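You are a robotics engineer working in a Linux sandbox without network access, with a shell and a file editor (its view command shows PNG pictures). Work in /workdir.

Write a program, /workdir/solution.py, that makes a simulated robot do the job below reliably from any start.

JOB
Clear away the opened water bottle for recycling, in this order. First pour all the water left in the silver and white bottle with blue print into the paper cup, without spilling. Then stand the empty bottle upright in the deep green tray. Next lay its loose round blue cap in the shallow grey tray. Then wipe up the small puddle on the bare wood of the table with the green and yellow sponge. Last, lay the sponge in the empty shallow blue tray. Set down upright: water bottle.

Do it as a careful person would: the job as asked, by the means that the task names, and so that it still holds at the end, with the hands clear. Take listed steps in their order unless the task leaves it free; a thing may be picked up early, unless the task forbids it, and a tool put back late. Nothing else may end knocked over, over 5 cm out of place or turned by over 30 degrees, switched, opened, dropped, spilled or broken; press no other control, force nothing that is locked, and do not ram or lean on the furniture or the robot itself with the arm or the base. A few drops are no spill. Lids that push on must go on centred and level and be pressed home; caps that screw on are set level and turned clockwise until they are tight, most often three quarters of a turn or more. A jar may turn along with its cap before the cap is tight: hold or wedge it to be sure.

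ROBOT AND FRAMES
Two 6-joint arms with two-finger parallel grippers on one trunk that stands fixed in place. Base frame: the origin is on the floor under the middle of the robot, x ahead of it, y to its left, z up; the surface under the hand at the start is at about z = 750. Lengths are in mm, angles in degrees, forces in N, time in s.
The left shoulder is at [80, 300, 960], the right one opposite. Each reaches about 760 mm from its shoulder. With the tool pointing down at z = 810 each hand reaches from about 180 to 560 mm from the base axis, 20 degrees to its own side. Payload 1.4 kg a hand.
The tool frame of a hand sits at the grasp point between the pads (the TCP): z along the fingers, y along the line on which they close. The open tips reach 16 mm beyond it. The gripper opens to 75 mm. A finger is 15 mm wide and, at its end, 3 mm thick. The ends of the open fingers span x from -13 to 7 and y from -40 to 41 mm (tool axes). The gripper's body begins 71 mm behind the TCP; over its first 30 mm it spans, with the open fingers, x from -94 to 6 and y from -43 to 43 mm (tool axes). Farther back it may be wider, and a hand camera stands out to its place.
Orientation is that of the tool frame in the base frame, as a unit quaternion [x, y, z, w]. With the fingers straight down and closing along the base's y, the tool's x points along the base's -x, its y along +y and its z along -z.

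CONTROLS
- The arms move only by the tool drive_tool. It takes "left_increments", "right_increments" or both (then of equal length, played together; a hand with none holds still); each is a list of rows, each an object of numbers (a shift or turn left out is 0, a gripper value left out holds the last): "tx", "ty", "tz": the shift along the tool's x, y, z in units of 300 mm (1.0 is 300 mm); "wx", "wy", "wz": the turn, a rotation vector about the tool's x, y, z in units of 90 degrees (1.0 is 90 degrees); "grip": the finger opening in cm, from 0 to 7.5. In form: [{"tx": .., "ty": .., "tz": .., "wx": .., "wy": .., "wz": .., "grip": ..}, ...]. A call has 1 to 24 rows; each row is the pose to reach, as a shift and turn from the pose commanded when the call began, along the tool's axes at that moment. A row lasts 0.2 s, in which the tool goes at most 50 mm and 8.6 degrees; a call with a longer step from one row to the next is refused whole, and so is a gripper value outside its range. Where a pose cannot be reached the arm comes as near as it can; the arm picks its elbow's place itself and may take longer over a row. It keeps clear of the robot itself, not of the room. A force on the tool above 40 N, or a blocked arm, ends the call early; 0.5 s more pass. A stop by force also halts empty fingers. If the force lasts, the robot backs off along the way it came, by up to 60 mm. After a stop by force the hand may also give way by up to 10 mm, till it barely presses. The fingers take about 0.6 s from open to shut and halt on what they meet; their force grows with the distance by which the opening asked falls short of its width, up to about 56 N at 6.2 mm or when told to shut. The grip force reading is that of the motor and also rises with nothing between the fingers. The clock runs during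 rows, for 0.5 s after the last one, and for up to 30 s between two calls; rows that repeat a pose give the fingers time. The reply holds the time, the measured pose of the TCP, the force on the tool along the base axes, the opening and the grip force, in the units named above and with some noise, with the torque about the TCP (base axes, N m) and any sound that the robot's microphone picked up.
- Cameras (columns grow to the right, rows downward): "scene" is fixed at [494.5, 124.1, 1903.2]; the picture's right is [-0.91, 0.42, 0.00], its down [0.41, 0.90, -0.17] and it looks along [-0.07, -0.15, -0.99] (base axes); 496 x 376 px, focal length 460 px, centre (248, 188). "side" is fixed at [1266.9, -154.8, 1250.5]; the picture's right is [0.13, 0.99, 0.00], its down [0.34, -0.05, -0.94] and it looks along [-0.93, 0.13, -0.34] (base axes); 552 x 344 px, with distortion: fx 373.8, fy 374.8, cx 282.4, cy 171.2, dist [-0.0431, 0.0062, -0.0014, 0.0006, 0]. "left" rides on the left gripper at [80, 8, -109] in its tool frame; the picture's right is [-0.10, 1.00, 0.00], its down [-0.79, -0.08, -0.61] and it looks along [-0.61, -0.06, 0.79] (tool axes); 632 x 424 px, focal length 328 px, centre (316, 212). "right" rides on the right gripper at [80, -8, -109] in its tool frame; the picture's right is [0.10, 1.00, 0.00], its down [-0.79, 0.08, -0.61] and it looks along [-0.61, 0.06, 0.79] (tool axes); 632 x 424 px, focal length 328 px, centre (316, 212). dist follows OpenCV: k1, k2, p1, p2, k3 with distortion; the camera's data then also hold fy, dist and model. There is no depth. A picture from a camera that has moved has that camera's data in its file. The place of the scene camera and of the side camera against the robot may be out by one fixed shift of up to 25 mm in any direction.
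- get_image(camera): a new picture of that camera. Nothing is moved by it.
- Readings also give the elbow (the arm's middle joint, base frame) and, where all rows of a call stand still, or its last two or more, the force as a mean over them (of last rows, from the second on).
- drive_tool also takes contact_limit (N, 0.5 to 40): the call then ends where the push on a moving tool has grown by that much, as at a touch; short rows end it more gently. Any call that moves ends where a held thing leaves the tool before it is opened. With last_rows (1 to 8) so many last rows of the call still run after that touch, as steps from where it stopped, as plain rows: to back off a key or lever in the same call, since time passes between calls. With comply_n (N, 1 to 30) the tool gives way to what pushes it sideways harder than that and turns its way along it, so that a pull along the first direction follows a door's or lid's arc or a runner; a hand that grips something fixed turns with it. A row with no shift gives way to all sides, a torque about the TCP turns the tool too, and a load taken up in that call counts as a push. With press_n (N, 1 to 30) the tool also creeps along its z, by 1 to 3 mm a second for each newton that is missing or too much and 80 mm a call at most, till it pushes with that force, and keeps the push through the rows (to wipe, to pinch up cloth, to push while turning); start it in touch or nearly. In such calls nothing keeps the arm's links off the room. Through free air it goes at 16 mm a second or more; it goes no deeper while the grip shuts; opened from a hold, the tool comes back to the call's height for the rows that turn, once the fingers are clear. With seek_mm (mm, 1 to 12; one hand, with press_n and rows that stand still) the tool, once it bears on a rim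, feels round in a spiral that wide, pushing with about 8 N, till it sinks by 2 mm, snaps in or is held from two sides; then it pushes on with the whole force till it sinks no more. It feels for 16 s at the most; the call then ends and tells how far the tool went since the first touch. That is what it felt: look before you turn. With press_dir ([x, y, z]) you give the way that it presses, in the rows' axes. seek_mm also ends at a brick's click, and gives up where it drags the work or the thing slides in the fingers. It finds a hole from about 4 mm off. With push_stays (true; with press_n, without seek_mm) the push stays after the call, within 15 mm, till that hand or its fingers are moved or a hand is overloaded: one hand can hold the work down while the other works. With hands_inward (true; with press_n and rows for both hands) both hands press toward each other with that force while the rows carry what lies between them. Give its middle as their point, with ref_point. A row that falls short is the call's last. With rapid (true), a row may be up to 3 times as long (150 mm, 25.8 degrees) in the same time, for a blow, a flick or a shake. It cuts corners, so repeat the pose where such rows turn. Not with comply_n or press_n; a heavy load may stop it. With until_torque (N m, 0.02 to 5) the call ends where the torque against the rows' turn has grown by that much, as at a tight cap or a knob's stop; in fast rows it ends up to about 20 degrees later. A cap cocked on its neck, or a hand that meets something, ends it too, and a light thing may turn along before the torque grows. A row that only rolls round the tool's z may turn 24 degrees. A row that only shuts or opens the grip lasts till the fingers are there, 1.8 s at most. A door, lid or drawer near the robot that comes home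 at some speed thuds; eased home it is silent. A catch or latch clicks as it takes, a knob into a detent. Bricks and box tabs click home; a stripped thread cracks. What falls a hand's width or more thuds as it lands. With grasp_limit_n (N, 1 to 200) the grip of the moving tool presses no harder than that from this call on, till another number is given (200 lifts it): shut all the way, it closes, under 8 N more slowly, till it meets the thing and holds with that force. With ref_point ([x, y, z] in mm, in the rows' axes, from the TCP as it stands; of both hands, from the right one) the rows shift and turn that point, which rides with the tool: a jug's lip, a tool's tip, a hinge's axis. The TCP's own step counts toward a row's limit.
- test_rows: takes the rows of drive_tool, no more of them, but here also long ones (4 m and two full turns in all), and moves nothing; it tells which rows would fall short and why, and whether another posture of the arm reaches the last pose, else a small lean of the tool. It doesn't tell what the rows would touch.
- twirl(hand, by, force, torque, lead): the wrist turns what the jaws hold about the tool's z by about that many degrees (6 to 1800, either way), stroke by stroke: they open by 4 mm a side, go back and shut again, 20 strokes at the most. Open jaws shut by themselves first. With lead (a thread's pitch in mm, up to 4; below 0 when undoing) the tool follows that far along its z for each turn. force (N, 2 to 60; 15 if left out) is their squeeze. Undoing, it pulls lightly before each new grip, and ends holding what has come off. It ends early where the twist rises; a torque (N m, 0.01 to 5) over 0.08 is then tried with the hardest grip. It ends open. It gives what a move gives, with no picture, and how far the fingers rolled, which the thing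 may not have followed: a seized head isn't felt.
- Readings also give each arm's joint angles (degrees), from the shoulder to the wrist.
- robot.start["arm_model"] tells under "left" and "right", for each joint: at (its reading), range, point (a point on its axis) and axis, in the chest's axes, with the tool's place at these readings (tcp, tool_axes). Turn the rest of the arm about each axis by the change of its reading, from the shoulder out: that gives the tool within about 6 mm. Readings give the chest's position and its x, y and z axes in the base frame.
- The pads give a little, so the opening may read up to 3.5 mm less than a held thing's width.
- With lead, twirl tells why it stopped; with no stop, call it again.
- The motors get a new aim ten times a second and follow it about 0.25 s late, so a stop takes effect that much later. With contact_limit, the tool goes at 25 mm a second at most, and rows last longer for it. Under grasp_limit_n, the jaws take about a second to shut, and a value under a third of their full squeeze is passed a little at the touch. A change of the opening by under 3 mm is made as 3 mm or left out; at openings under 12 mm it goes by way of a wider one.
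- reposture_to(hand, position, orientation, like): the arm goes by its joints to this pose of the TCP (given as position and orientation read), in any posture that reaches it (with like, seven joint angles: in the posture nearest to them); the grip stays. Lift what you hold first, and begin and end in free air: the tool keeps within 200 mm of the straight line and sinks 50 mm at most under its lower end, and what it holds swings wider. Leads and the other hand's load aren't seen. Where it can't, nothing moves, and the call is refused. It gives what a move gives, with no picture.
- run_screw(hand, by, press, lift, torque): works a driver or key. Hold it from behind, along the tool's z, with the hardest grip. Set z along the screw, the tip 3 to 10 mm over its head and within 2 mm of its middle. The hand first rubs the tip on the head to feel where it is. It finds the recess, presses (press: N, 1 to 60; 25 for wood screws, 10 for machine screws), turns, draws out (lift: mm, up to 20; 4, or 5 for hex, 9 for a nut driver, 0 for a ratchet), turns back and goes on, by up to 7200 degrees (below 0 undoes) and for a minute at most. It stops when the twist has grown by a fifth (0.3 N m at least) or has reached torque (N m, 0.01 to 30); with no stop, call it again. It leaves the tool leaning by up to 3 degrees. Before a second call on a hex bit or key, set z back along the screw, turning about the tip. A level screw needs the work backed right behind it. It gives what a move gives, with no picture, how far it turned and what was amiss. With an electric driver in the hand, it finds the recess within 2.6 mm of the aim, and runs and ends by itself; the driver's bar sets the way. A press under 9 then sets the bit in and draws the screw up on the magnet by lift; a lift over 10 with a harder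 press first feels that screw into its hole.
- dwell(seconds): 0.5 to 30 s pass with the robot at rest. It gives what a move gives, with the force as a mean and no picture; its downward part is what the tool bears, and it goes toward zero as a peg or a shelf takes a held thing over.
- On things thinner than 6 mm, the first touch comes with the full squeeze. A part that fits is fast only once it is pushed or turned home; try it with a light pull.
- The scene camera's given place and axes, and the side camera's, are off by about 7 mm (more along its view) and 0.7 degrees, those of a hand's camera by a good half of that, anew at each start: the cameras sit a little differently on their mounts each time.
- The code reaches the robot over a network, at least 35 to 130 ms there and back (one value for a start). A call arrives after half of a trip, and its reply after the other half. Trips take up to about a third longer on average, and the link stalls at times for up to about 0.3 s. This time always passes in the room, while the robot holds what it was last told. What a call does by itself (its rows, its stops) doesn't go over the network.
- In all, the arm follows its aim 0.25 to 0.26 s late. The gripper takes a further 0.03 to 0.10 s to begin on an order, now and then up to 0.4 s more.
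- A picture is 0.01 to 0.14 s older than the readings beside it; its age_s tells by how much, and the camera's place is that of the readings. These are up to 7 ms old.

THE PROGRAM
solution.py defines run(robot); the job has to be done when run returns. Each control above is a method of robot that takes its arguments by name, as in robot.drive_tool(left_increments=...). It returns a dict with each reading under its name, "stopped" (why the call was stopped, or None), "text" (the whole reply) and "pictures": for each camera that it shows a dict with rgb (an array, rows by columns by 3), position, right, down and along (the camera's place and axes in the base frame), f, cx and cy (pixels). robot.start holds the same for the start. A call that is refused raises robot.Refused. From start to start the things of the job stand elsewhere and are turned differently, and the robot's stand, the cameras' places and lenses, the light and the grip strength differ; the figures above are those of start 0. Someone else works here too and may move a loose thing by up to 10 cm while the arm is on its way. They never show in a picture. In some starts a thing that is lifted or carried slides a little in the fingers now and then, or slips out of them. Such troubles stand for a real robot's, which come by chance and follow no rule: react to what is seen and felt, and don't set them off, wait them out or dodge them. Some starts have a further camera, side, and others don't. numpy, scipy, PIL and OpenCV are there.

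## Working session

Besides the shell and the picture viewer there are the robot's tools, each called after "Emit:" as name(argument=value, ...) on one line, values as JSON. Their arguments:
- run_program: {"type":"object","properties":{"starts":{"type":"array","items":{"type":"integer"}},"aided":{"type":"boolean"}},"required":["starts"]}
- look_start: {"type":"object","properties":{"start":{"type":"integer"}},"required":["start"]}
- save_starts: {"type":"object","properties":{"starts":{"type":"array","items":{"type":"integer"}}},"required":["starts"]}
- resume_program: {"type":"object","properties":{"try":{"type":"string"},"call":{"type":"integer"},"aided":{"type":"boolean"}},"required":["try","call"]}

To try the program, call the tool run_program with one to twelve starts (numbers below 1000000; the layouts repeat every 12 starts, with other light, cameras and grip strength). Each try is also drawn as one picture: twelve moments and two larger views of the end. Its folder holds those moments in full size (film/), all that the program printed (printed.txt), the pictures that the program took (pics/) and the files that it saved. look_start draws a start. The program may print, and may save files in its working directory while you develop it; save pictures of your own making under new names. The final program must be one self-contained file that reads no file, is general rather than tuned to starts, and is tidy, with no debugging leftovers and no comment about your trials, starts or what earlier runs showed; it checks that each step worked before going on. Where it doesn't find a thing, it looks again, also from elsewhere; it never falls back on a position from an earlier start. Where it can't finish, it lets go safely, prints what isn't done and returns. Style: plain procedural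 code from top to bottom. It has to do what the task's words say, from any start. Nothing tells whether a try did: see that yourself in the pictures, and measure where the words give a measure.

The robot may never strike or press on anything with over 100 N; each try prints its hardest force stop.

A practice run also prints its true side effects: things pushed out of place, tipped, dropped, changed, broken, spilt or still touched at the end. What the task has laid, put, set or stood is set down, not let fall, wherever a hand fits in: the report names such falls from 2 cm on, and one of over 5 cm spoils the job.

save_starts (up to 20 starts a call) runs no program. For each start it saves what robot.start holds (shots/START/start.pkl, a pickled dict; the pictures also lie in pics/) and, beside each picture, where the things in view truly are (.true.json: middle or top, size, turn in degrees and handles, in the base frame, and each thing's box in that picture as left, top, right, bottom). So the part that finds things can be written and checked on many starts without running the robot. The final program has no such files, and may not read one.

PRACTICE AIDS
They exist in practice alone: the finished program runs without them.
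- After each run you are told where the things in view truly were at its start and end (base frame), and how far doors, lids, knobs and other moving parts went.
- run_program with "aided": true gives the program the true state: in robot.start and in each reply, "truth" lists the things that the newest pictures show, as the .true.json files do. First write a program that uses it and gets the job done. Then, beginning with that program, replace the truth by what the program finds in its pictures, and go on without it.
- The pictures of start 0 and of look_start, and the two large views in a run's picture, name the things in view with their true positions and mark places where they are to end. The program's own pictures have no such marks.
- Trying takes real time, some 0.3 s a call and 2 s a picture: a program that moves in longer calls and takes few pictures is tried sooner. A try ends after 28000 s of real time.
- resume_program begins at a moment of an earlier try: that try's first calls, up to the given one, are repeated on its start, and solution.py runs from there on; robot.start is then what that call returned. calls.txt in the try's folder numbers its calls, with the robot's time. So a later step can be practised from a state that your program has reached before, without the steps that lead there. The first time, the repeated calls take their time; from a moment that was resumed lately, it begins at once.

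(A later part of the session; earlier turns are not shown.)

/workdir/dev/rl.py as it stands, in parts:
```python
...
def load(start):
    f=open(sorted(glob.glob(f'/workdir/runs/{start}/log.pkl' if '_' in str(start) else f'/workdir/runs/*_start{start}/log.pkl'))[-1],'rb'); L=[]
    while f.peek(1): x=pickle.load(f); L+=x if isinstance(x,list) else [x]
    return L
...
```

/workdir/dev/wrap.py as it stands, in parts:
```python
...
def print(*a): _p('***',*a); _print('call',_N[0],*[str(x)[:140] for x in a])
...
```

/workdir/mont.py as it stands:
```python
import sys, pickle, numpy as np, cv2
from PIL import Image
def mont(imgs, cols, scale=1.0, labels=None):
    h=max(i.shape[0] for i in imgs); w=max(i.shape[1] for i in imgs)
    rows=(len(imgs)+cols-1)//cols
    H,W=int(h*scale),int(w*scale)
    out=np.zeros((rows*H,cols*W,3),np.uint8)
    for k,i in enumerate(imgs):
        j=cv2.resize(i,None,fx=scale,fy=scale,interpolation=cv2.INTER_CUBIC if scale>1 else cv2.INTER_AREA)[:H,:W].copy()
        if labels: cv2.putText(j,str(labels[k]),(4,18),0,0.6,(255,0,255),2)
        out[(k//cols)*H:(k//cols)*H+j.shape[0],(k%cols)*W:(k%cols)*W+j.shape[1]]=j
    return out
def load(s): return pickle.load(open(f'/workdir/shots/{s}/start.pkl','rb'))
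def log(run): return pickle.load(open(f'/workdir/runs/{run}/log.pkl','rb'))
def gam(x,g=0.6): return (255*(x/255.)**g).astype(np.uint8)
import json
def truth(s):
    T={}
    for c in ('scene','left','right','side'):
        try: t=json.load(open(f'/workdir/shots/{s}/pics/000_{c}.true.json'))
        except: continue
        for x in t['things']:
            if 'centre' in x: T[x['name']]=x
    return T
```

```bash
cd /workdir && sed -n '/grip [0-9]* left 0/,$p' runs/020_start602/dev.txt | head -22 | cut -c1-175; rm -f pics/t.png; ./py dev/rl.py 3 .66 020_start602:$(./py -c "
from rl import *
L=load('020_start602'); i=next(i for i,l in enumerate(L) if 'check_load' in l['who']); print(','.join(str(k) for k in range(i-2,i+7)))")
```

```text
 grip 40 left 0 -> 60.7 55.3
 go 42 pour/fetch left 8 t 58.8 at [535.6 134.9 887.1] err [ -4.7   2.7 -22.1] 3.3 F [0.3, 0.3, -6.6] w 60.1 55.9
  load 17 pour/fetch/check_load bottle False 0.23 [0. 0. 0.] [0. 0. 0.]
  load 18 pour/fetch/check_load bottle False 0.24 [0. 0. 0.] [0. 0. 0.]
*** pour: the bottle has shifted too far in the fingers
 go 45 withdraw left 5 t 63.0 at [533.  135.4 935.7] err [-2.6  0.5 -1.5] 0.2 F [-0.2, -0.8, -4.0] w 60.1 55.4
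  look 19 pour/search scene cup -> cup,cap,spong,blue ,grey  
  load 20 pour/fetch bottle False 0.22 [0. 0. 0.] [0. 0. 0.]
  load 21 pour/fetch bottle False 0.22 [0. 0. 0.] [0. 0. 0.]
 grip 50 left 75.0 -> 74.5 0.2
 go 50 pour/fetch/put_aside/bear_down left 1 t 68.8 at [547.5 129.5 955.8] err [ 7.1 -2.2 25.1] 3.5 F [-0.4, 0.0, 2.1] w 74.5 0.2
*** pour: the bottle slipped out of the fingers
  look 22 pour/search scene cup -> cup,cap,spong,blue ,grey  
  look 23 pour/fetch/find scene  -> cup,cap,spong,blue ,grey  
 go 53 pour/fetch/find/travel left 13 t 73.6 at [ 450.9  159.8 1003.2] err [-0.8 -0.6 -2. ] 0.7 F [-9.0, 1.2, -4.7] w 74.5 0.1
  look 24 pour/fetch/find left bottle -> cup,grey  MISS d [-0.6  2.3  1.6] tilt [-0.9  2.8  0.5]
  look 25 pour/fetch/find/search scene bottle -> cup,cap,spong,blue ,grey  MISS
 go 56 pour/fetch/find/search/park/travel left 16 t 81.6 at [ 175.9  492.6 1018.6] err [ 5.8  2.1 -1.2] 1.3 F [1.8, -0.3, 0.9] w 74.5 0.0
  look 26 pour/fetch/find/search scene bottle -> cup,cap,spong,green,blue ,grey  MISS
 go 58 pour/fetch/find/search/travel left 11 t 85.5 at [ 287.8  300.1 1029.4] err [-2.3  0.1 -0.4] 0.9 F [-2.0, 0.7, -1.1] w 74.5 0.1
  look 27 pour/fetch/find/search left bottle -> cup,cap,green MISS d [ 2.1 -1.3  2.7] tilt [-0.8  2.8  0.7]
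 go 60 pour/fetch/find/search/travel left 8 t 89.2 at [ 303.4   83.1 1029.4] err [-2.   4.  -0.4] 0.6 F [-1.3, -0.1, -1.2] w 74.5 0.2
```

View /workdir/pics/t.png

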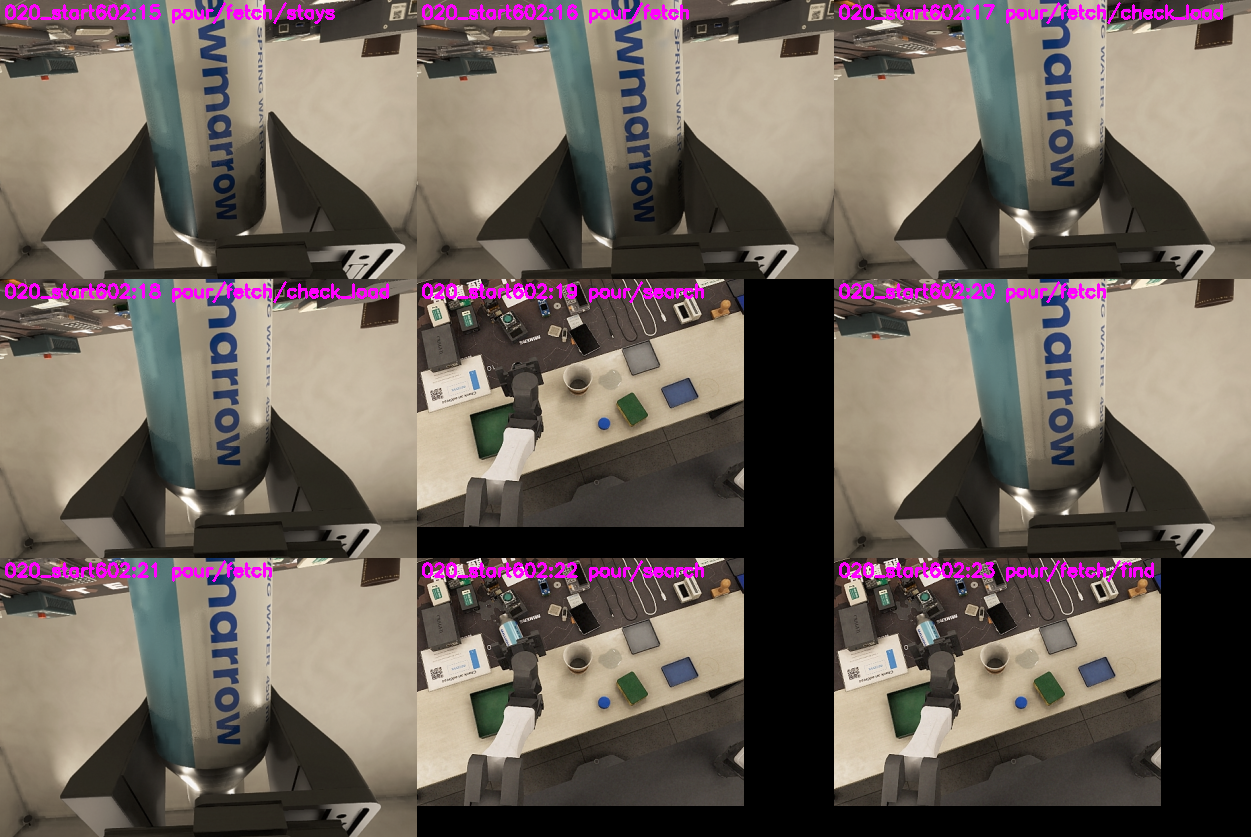

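```bash
cd /workdir; wc -l dev/p*.py; cat dev/p3_steps.py
```

```text
  417 dev/p1_geometry.py
  517 dev/p2_vision.py
  493 dev/p3_steps.py
   10 dev/pp.py
 1437 total

# ---------------------------------------------------------------- finding

def outward(hand, place, back, height, pitch, aside=0.0):
    """A pose short of a place on the table, facing it from the hand's shoulder."""
    yaw = bearing(hand, place)
    return carry(frame_at((*place[:2], yaw)), np.array([-back, aside, height])), facing(yaw, pitch)


def survey(hand):
    """Poses from which a hand's camera sees its part of the table."""
    return [chain((shoulder(hand), spin(UP * yaw * SIDE[hand])), (np.array([reach, 0, 70]), facing(0, pitch)))
            for yaw, reach, pitch in ((0, 230, 85), (-42, 330, 78), (25, 280, 82))]


def search(seen, what):
    """Look from above, then with the hands out of the way, then with each free hand."""
    if seen('scene'):
        return
    for hand in SIDE:
        park(hand)
    if seen('scene'):
        return
    for hand in SIDE:
        for lookout in survey(hand) if S['held'][hand] != 'bottle' else []:
            travel(hand, lookout)
            if seen(hand):
                return
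        park(hand)
    raise RuntimeError(f'the {what} is nowhere to be seen')


def locate(name):
    search(lambda camera: name in look(camera, name, everywhere=True), name)


def view_from_above(hand, place, height=0.0, side=0):
    """Bring the hand's camera over a place; a sponge is kept out of its way, if it can be to the given side."""
    options = []
    for aside in (150, -150) if S['held'][hand] == 'sponge' else (0, 50, -50):
        for back, rise, pitch, cost in ((65, 0, 73, 0), (120, 10, 62, 8), (30, 50, 85, 12)):
            goal = outward(hand, place, back + height / 4.5, 140 + 0.64 * height + rise, pitch, aside)
            options.append((goal, cost + abs(aside) / 5 - aside * side / 10, [goal]))
    travel(hand, choose(hand, options, (), 'look'))


def find(hand, name):
    """Go and see a thing with the hand's camera, looking for it anew if it has gone."""
    look('scene')
    for _ in range(4):
        if name not in S['places']:
            locate(name)
        place = S['places'][name]
        view_from_above(hand, place, CUTS[name][-1][0])
        if name not in look(hand, name):
            locate(name)
        elif apart(place, S['places'][name]) < 25:
            return
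    raise RuntimeError(f'the {hand} camera does not show the {name}')


def stays(name, *cameras):
    """Whether one of the cameras shows a thing; raises if it has been moved."""
    place = S['places'][name]
    seen = any(name in look(camera, name) for camera in cameras)
    if apart(place, S['places'][name]) > 20:
        raise RuntimeError(f'the {name} has been moved')
    return seen


def aim(name, local):
    return chain(frame_of(name, S['places'][name]), local)


def home_in(hand, name, local, within):
    """Move, look and correct, till the tool has a pose that is given in a thing's own frame."""
    for _ in range(4):
        creep(hand, aim(name, local), within)
        if not stays(name, hand, hand):
            S['faint'].add((hand, name))
            raise RuntimeError(f'the {name} is no longer in sight')
        if near(pose(hand), aim(name, local), within):
            return


def is_home(name, margin=9.0):
    return beyond_rim(HOME[name], carry(frame_at(S['places'][name]), shell(CUTS[name][:1]))).max() < margin


# ---------------------------------------------------------------- picking and placing

def yaws_for(hand, name, place):
    """Ways to face a thing, as turns in the frame of its place, each with its cost."""
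    ahead = bearing(hand, place) - place[2]
    turns = (0, 180) if name == 'sponge' else ahead + np.arange(-70, 71, 10)
    return [(yaw, abs((yaw - ahead + 180) % 360 - 180) / 10) for yaw in turns]


def pinch(name, yaw, pitch, beyond):
    """The tool's pose, in a thing's own frame, for taking it."""
    return backed((UP * GRASP[name][0], facing(yaw, pitch)), beyond)


def close_on(hand, name, yaw):
    """Shut the fingers on a thing, check what they hold and note how it sits in them."""
    width = 2 * CUTS[name][1][2]
    if name == 'sponge':
        grip(hand, SPONGE_SQUEEZE)
    else:
        grip(hand, 0, 200 if name == 'bottle' else 20)
        if not width - 7 < opening(hand) < width + 3:
            grip(hand, OPEN)
            raise RuntimeError(f'the fingers did not close on the {name}')
    (origin, own), (position, axes) = aim(name, (np.zeros(3), spin(UP * yaw))), pose(hand)
    centred = position - axes[:, 1] * (axes[:, 1] @ (position - origin - UP * GRASP[name][0]))
    S['held'][hand], S['hold'][hand] = name, ((centred - origin) @ own, own.T @ axes)
    S['taken'][hand] = origin, own
    if name in SLIP:
        note_load(hand)


def good_hold(hand):
    """Whether the load is seen to sit in the fingers much as it was taken."""
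    name = S['held'][hand]
    if name in SLIP and not follow_load(hand) and not follow_load(hand):
        return False
    return name != 'bottle' or S['hold'][hand][0][2] < GRASP[name][0] + 24 and opening(hand) > 55


def check_load(hand):
    if not good_hold(hand):
        raise RuntimeError(f"the {S['held'][hand]} has shifted too far in the fingers")


def fetch(hand, name):
    """Pick a thing up, unless the hand has a good hold of it already."""
    if S['held'][hand] == name and good_hold(hand):
        return
    put_aside(hand)
    find(hand, name)
    place = S['places'][name]
    ways = [(yaw, pinch(name, yaw, *way), cost + 10 * k)
            for k, way in enumerate(GRASP[name][1]) for yaw, cost in yaws_for(hand, name, place)]
    ignore = (name,) if name == 'bottle' else (name, 'table', tray_under(name, place))
    yaw, local = choose(hand, [((yaw, local), cost, [aim(name, backed(local, back)) for back in (0, 40, 85)])
                               for yaw, local, cost in ways], ignore, 'take the ' + name, OPEN)
    travel(hand, aim(name, backed(local, 100 if name == 'bottle' else 70)))
    stays(name, hand, hand)
    for back in (70, 42) if name == 'bottle' else (38,):
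        home_in(hand, name, backed(local, back), 3)
    if name == 'bottle':
        creep(hand, aim(name, local), 3)
        stays(name, hand)
    creep(hand, aim(name, local))
    close_on(hand, name, yaw)
    slide(hand, raised(pose(hand), 60), 8)
    check_load(hand)


def seated(hand, yaw, ahead=0.0, height=0.0, dip=0.0):
    """The tool's pose, in a tray's own frame, that has the load standing in its middle, or near that."""
    load = chain((UP * TRAY_FLOOR, spin(UP * yaw)), (np.array([ahead, 0, height]), spin([0, dip, 0])))
    return chain(load, S['hold'][hand])


def facing_for(hand, tray):
    """The turn in a tray with which the load is best set down."""
    name = S['held'][hand]
    seats = [(yaw, cost, aim(tray, seated(hand, yaw))) for yaw, cost in yaws_for(hand, name, S['places'][tray])]
    options = [(yaw, cost + cramped, [goal, raised(goal, way), backed(goal, way + 10)])
               for yaw, cost, goal in seats for way, cramped in ((60, 0), (15, 40))]
    return choose(hand, options, () if name == 'bottle' else (tray, 'table'), 'get at the ' + tray, OPEN)


def bear_down(hand, goal, depth):
    """Lower the load over a pose in short steps, till it bears on what is under it."""
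    heights = [np.inf] * 3
    while pose(hand)[0][2] > goal[0][2] - depth and heights[-3] - pose(hand)[0][2] > 4:
        heights.append(pose(hand)[0][2])
        slide(hand, raised(goal, heights[-1] - goal[0][2] - 5))
    slide(hand, raised(pose(hand), 5))


def release(hand):
    """Open the fingers and draw them clear; if they jam between a tray's walls, open them higher up."""
    name, here = S['held'][hand], pose(hand)
    width = 58 if name == 'cap' else OPEN
    let_go(hand, width)
    for rise in (5, 10, 15):
        if opening(hand) < width - 2:
            grip(hand, opening(hand) - 6)
            creep(hand, raised(here, rise))
            grip(hand, width)
    creep(hand, backed(here, 30) if name == 'bottle' else raised(here, 24), 6)
    slide(hand, backed(here, 90 if name == 'bottle' else 70), 8)
    grip(hand, OPEN)


def put_aside(hand):
    """Set the load, if there is one, down by feel where it was taken, or on free table near there."""
    if not S['held'][hand]:
        return
    offset, turn = S['hold'][hand]
    lowest = min(pose(hand)[0][2] - TABLE, CUTS[S['held'][hand]][-1][0] + 10)
    S['hold'][hand] = np.r_[offset[:2], max(lowest, offset[2])], turn
    taken = S['taken'][hand]
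    sites = [np.array([x, taken[0][1] + y]) for x in range(390, 560, 40) for y in range(-160, 161, 40)]
    dry = [site for site in sites if S['puddle'] is None or apart(site, S['puddle'].mean(axis=0)) > 90]
    frames = [(taken, 0)] + [(frame_at((*site, bearing(hand, site))), 40 + apart(site, taken[0]) / 20)
                             for site in dry]
    seats = [(chain(frame, S['hold'][hand]), cost) for frame, cost in frames]
    goal = choose(hand, [(goal, cost, [raised(goal, 5), backed(goal, 70)]) for goal, cost in seats],
                  ('table',), 'put the load down')
    if apart(pose(hand)[0], goal[0]) > 25:
        travel(hand, raised(goal, 20))
    bear_down(hand, goal, 90)
    release(hand)


def seen_home(camera, name):
    return name in look(camera, name, HOME[name]) and is_home(name)


def check_in(hand, name):
    if not seen_home(hand, name) and not seen_home('scene', name):
        find(hand, name)
        if not is_home(name):
            raise RuntimeError(f'the {name} is not in the {HOME[name]}')


def lay_in(name):
    """Lay a low thing in its tray with the right hand."""
    tray = HOME[name]
    fetch('right', name)
    find('right', tray)
    yaw = facing_for('right', tray)
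    travel('right', aim(tray, backed(seated('right', yaw), 65)))
    check_load('right')
    stays(tray, 'right')
    home_in('right', tray, backed(seated('right', yaw), 45), 3 if name == 'sponge' else 6)
    check_load('right')
    for k, way in enumerate(TOE_FIRST if name == 'sponge' else ((0, 15, 0), (0, 2.5, 0))):
        creep('right', aim(tray, seated('right', yaw, *way)), 1.5 if name == 'sponge' and k == 0 else 5, 6)
    release('right')
    check_in('right', name)


# ---------------------------------------------------------------- the steps

def tipped(cup, heading, twist, tilt):
    """The left tool's pose with the bottle tilted towards a heading and its lip at the cup."""
    short = np.interp(tilt, (0, 45, 70, 100, 135), (90, 35, 18, 18, 8))
    over = np.interp(tilt, (0, 45, 70, 90, 110), (195, 94, 56, 40, 31))
    origin, level = frame_at((*cup[:2], heading), 0, CUTS['cup'][-1][0])
    axes = level @ spin([0, tilt, 0])
    foot = origin + level @ [-short, 0, over] - axes @ [16, 0, CUTS['bottle'][-1][0]]
    goal = chain((foot, axes @ spin(UP * twist)), S['hold']['left'])
    return raised(goal, np.clip(17 - free_room('left', [goal])[0], 0, 25))


def check_water():
    """See from above that the cup's floor has taken on the blue cast of water."""
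    for hand in ('right', 'left'):
        park(hand)
        tint = cup_tint()
        if tint is not None:
            if S['dry'] is not None and tint < S['dry'] + 0.04:
                raise RuntimeError('no water is seen in the cup')
            return


def pour():
    """Empty the bottle into the cup, with the right hand's camera watching the cup."""
    locate('cup')
    fetch('left', 'bottle')
    look('scene')
    cup = S['places']['cup']
    ways = [((bearing('left', cup) - turn, twist), (abs(turn - 75) + abs(twist - 40)) / 10)
            for turn in range(50, 101, 5) for twist in range(20, 66, 5)]
    paths = [(way, cost, [tipped(cup, *way, tilt) for tilt in (0, 45, 90, 115, 138)]) for way, cost in ways]
    heading, twist = choose('left', paths, ('cup',), 'pour')
    posts = [(carry(frame_at((*cup[:2], yaw)), np.array([-250, 0, 235])), facing(yaw, 62))
             for yaw in (65, 80, 50, 95)]
    travel('right', choose('right', [(post, k, [post]) for k, post in enumerate(posts)], (), 'watch the cup'))
    stays('cup', 'right', 'scene')
    upright = tipped(cup, heading, twist, 0)
    slide('left', raised(pose('left'), upright[0][2] - pose('left')[0][2]))
    travel('left', upright)
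    passed = []
    try:
        for tilt in (0, 22, 45, 55, 65, 75, 85, 95, 105, 115, 127, 138):
            passed.append(tilt)
            check_load('left')
            swing = 1.1 if 45 < tilt < 120 else 2.5
            drive('left', line(pose('left'), tipped(cup, heading, twist, tilt), 10, swing))
            if tilt < 60 and not stays('cup', 'right', 'scene'):
                raise RuntimeError('the cup is not in sight')
        S['readings'] = S['robot'].dwell(seconds=4)
        check_load('left')
        if (pose('left')[1] @ S['hold']['left'][1].T)[2, 2] > np.cos(np.radians(128)):
            raise RuntimeError('the bottle was not tipped far enough to run empty')
    finally:
        for tilt in passed[-3::-2] + [0] if S['held']['left'] else []:
            slide('left', raised(tipped(cup, heading, twist, tilt), 16))
    check_water()


def stand_bottle():
    """Stand the bottle in the green tray."""
    fetch('left', 'bottle')
    park('right')
    for _ in range(2):
        locate('green tray')
        yaw = facing_for('left', 'green tray')
        travel('left', aim('green tray', seated('left', yaw, height=60)))
        if stays('green tray', 'scene'):
            break
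    check_load('left')
    bear_down('left', aim('green tray', seated('left', yaw)), 8)
    release('left')
    check_in('left', 'bottle')


def lay_cap():
    park('left')
    lay_in('cap')


def strokes_over(wet):
    """The clear strokes that draw the sponge back over wet points: (from, to, how well each is wiped, cost)."""
    centre, strokes = wet.mean(axis=0), []
    for turn in range(-60, 61, 15):
        frame = frame_at((*centre, bearing('right', centre) + turn))
        x, y = ((wet - centre) @ frame[1][:2, :2]).T
        steps = np.arange(x.max() - 26, min(x.min(), x.max() - 70) - 41, -8)
        for lane in np.arange(y.min() - 24, y.max() + 25, 6):
            path = [chain((carry(frame, np.array([step, lane, 0])), frame[1]), S['hold']['right'])
                    for step in steps]
            gaps = np.minimum(free_room('right', path, ('table',)),
                              free_room('right', path, ('table', *HOME.values())) - 14)
            free = (gaps > 6) & [joint_room('right', [goal]) > 5 for goal in path]
            parts = np.split(np.arange(len(steps)), np.flatnonzero(np.diff(free)) + 1)
            part = max(parts, key=lambda indices: free[indices].sum())
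            if free[part].sum() > 5:
                first, last = part[0], part[-1]
                margin = np.min([33 - abs(y - lane), steps[first] + 47 - x, x - steps[last] + 25], axis=0)
                cost = abs(turn) / 400 + max(20 - gaps[part].min(), 0) / 60
                strokes.append((path[first], path[last], np.clip(margin / 14, 0, 1), cost))
    return strokes


def wipe_over(wet):
    """Draw the sponge over wet points stroke by stroke; pushed, it would dig in and bend the wrist."""
    strokes, left = strokes_over(wet), np.ones(len(wet))
    for _ in range(4 if any(stroke[2].any() for stroke in strokes) else 0):
        first, last, wiped, _ = max(strokes, key=lambda stroke: (left @ stroke[2]) * (1 - stroke[3]))
        travel('right', raised(first, 35))
        creep('right', raised(first, 4), 4)
        slide('right', raised(first, -WIPE_DEPTH), 3)
        position, axes = pose('right')
        slide('right', (position + last[0] - first[0], axes), 6)
        slide('right', raised(pose('right'), 55), 8)
        left *= 1 - 0.75 * wiped
        if left.max() < 0.2:
            break


def see_water():
    """Points on the rim of what is left of the puddle, from as many views as it takes to see all its place."""
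    centre, wet, seen = S['puddle'].mean(axis=0), [], False
    for side in (-1, 1):
        view_from_above('right', centre, 30, side)
        for camera in ('right', 'scene'):
            view = make_view(snap(camera))
            study(view)
            points, cells, bare = wet_points(view, centre)
            wet, seen = wet + [points], seen | bare
        share = seen[np.linalg.norm(cells[:, :, None] - S['puddle'], axis=3).min(axis=2) < 4].mean()
        if share > 0.97:
            break
    if share < 0.7:
        raise RuntimeError('the place of the puddle is hidden')
    return np.vstack(wet)


def wipe():
    """Wipe till the puddle is gone."""
    if S['puddle'] is None:
        search(note_puddle, 'puddle')
    fetch('right', 'sponge')
    look('scene')
    wet = np.vstack([S['puddle'], see_water()])
    for specks in (0, 0, 30):
        wipe_over(wet)
        check_load('right')
        wet = see_water()
        if len(wet) <= specks:
            return
    raise RuntimeError('some water is left')


def lay_sponge():
    """Lay the sponge in the blue tray, and once more if it has come to lie on the rim."""
    lay_in('sponge')
    if not is_home('sponge', 4):
        lay_in('sponge')


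def note_puddle(camera):
    view = make_view(snap(camera))
    study(view)
    S['puddle'] = spot_puddle(view)
    return S['puddle'] is not None


def prepare():
    """Learn how the cameras sit on the hands, and where everything lies."""
    S['readings'] = S['robot'].dwell(seconds=0.5)
    shots = {hand: [snap(hand)] for hand in SIDE}
    for hand in SIDE:
        slide(hand, raised(pose(hand), 110), 24)
        travel(hand, survey(hand)[0])
        shots[hand].append(snap(hand))
        park(hand)
        find_mount(hand, [snap(hand)] + shots[hand])
    look('scene', *CUTS)
    for hand in SIDE:
        study(make_view(shots[hand][1]))
    for name in CUTS:
        if name not in S['places']:
            locate(name)
    note_puddle('scene')
    S['dry'] = cup_tint()


def clear_hands():
    for hand in SIDE:
        put_aside(hand)
        park(hand)


def confirm():
    """With the hands clear, see that the three things are still in their trays."""
    clear_hands()
    for name, hand, step in (('bottle', 'left', stand_bottle), ('cap', 'right', lay_cap),
                             ('sponge', 'right', lay_sponge)):
        if not seen_home('scene', name):
            find(hand, name)
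            if not is_home(name):
                step()
            park(hand)


def withdraw():
    """Lift low hands clear of the things round them."""
    for hand in SIDE:
        check_hold(hand)
        if pose(hand)[0][2] < TABLE + 140:
            slide(hand, raised(pose(hand), 50) if S['held'][hand] else backed(pose(hand), 55))


def attempt(step, tries=5, after_trouble=False):
    for _ in range(tries):
        try:
            if after_trouble:
                withdraw()
            step()
            return True
        except Exception as trouble:
            print(f'{step.__name__}: {trouble}')
            after_trouble = True
    return False


def run(robot):
    S.update(robot=robot, readings=robot.start, chest=np.array(robot.start['chest position']))
    # Where the things lie, the puddle's rim and the empty cup's tint.
    S.update(places={}, puddle=None, dry=None)
    # For each camera: the wood's colour, and things that it has lost close up, so that a faint outline will do.
    S.update(wood={}, faint=set())
    # For each hand: what it holds, the tool's pose on that, edges noted on it, and where it was taken.
    S.update(held=dict.fromkeys(SIDE), hold={}, marks={}, taken={})
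    # How the hand cameras are mounted, how far each hand is off its readings, and how unsure that is.
    S.update(mount={}, shift=dict.fromkeys(SIDE, np.zeros(3)), tilt=dict.fromkeys(SIDE, np.zeros(3)),
             doubt={'scene': (0.1, 0.01), 'left': (18, 2.5), 'right': (18, 2.5)})
    steps = [prepare, pour, stand_bottle, lay_cap, wipe, lay_sponge, confirm]
    while steps and attempt(steps[0]):
        steps.pop(0)
    if steps:
        attempt(clear_hands, after_trouble=True)
        print('Not done:', ', '.join(step.__name__ for step in steps))
    else:
        print('All done.')
```

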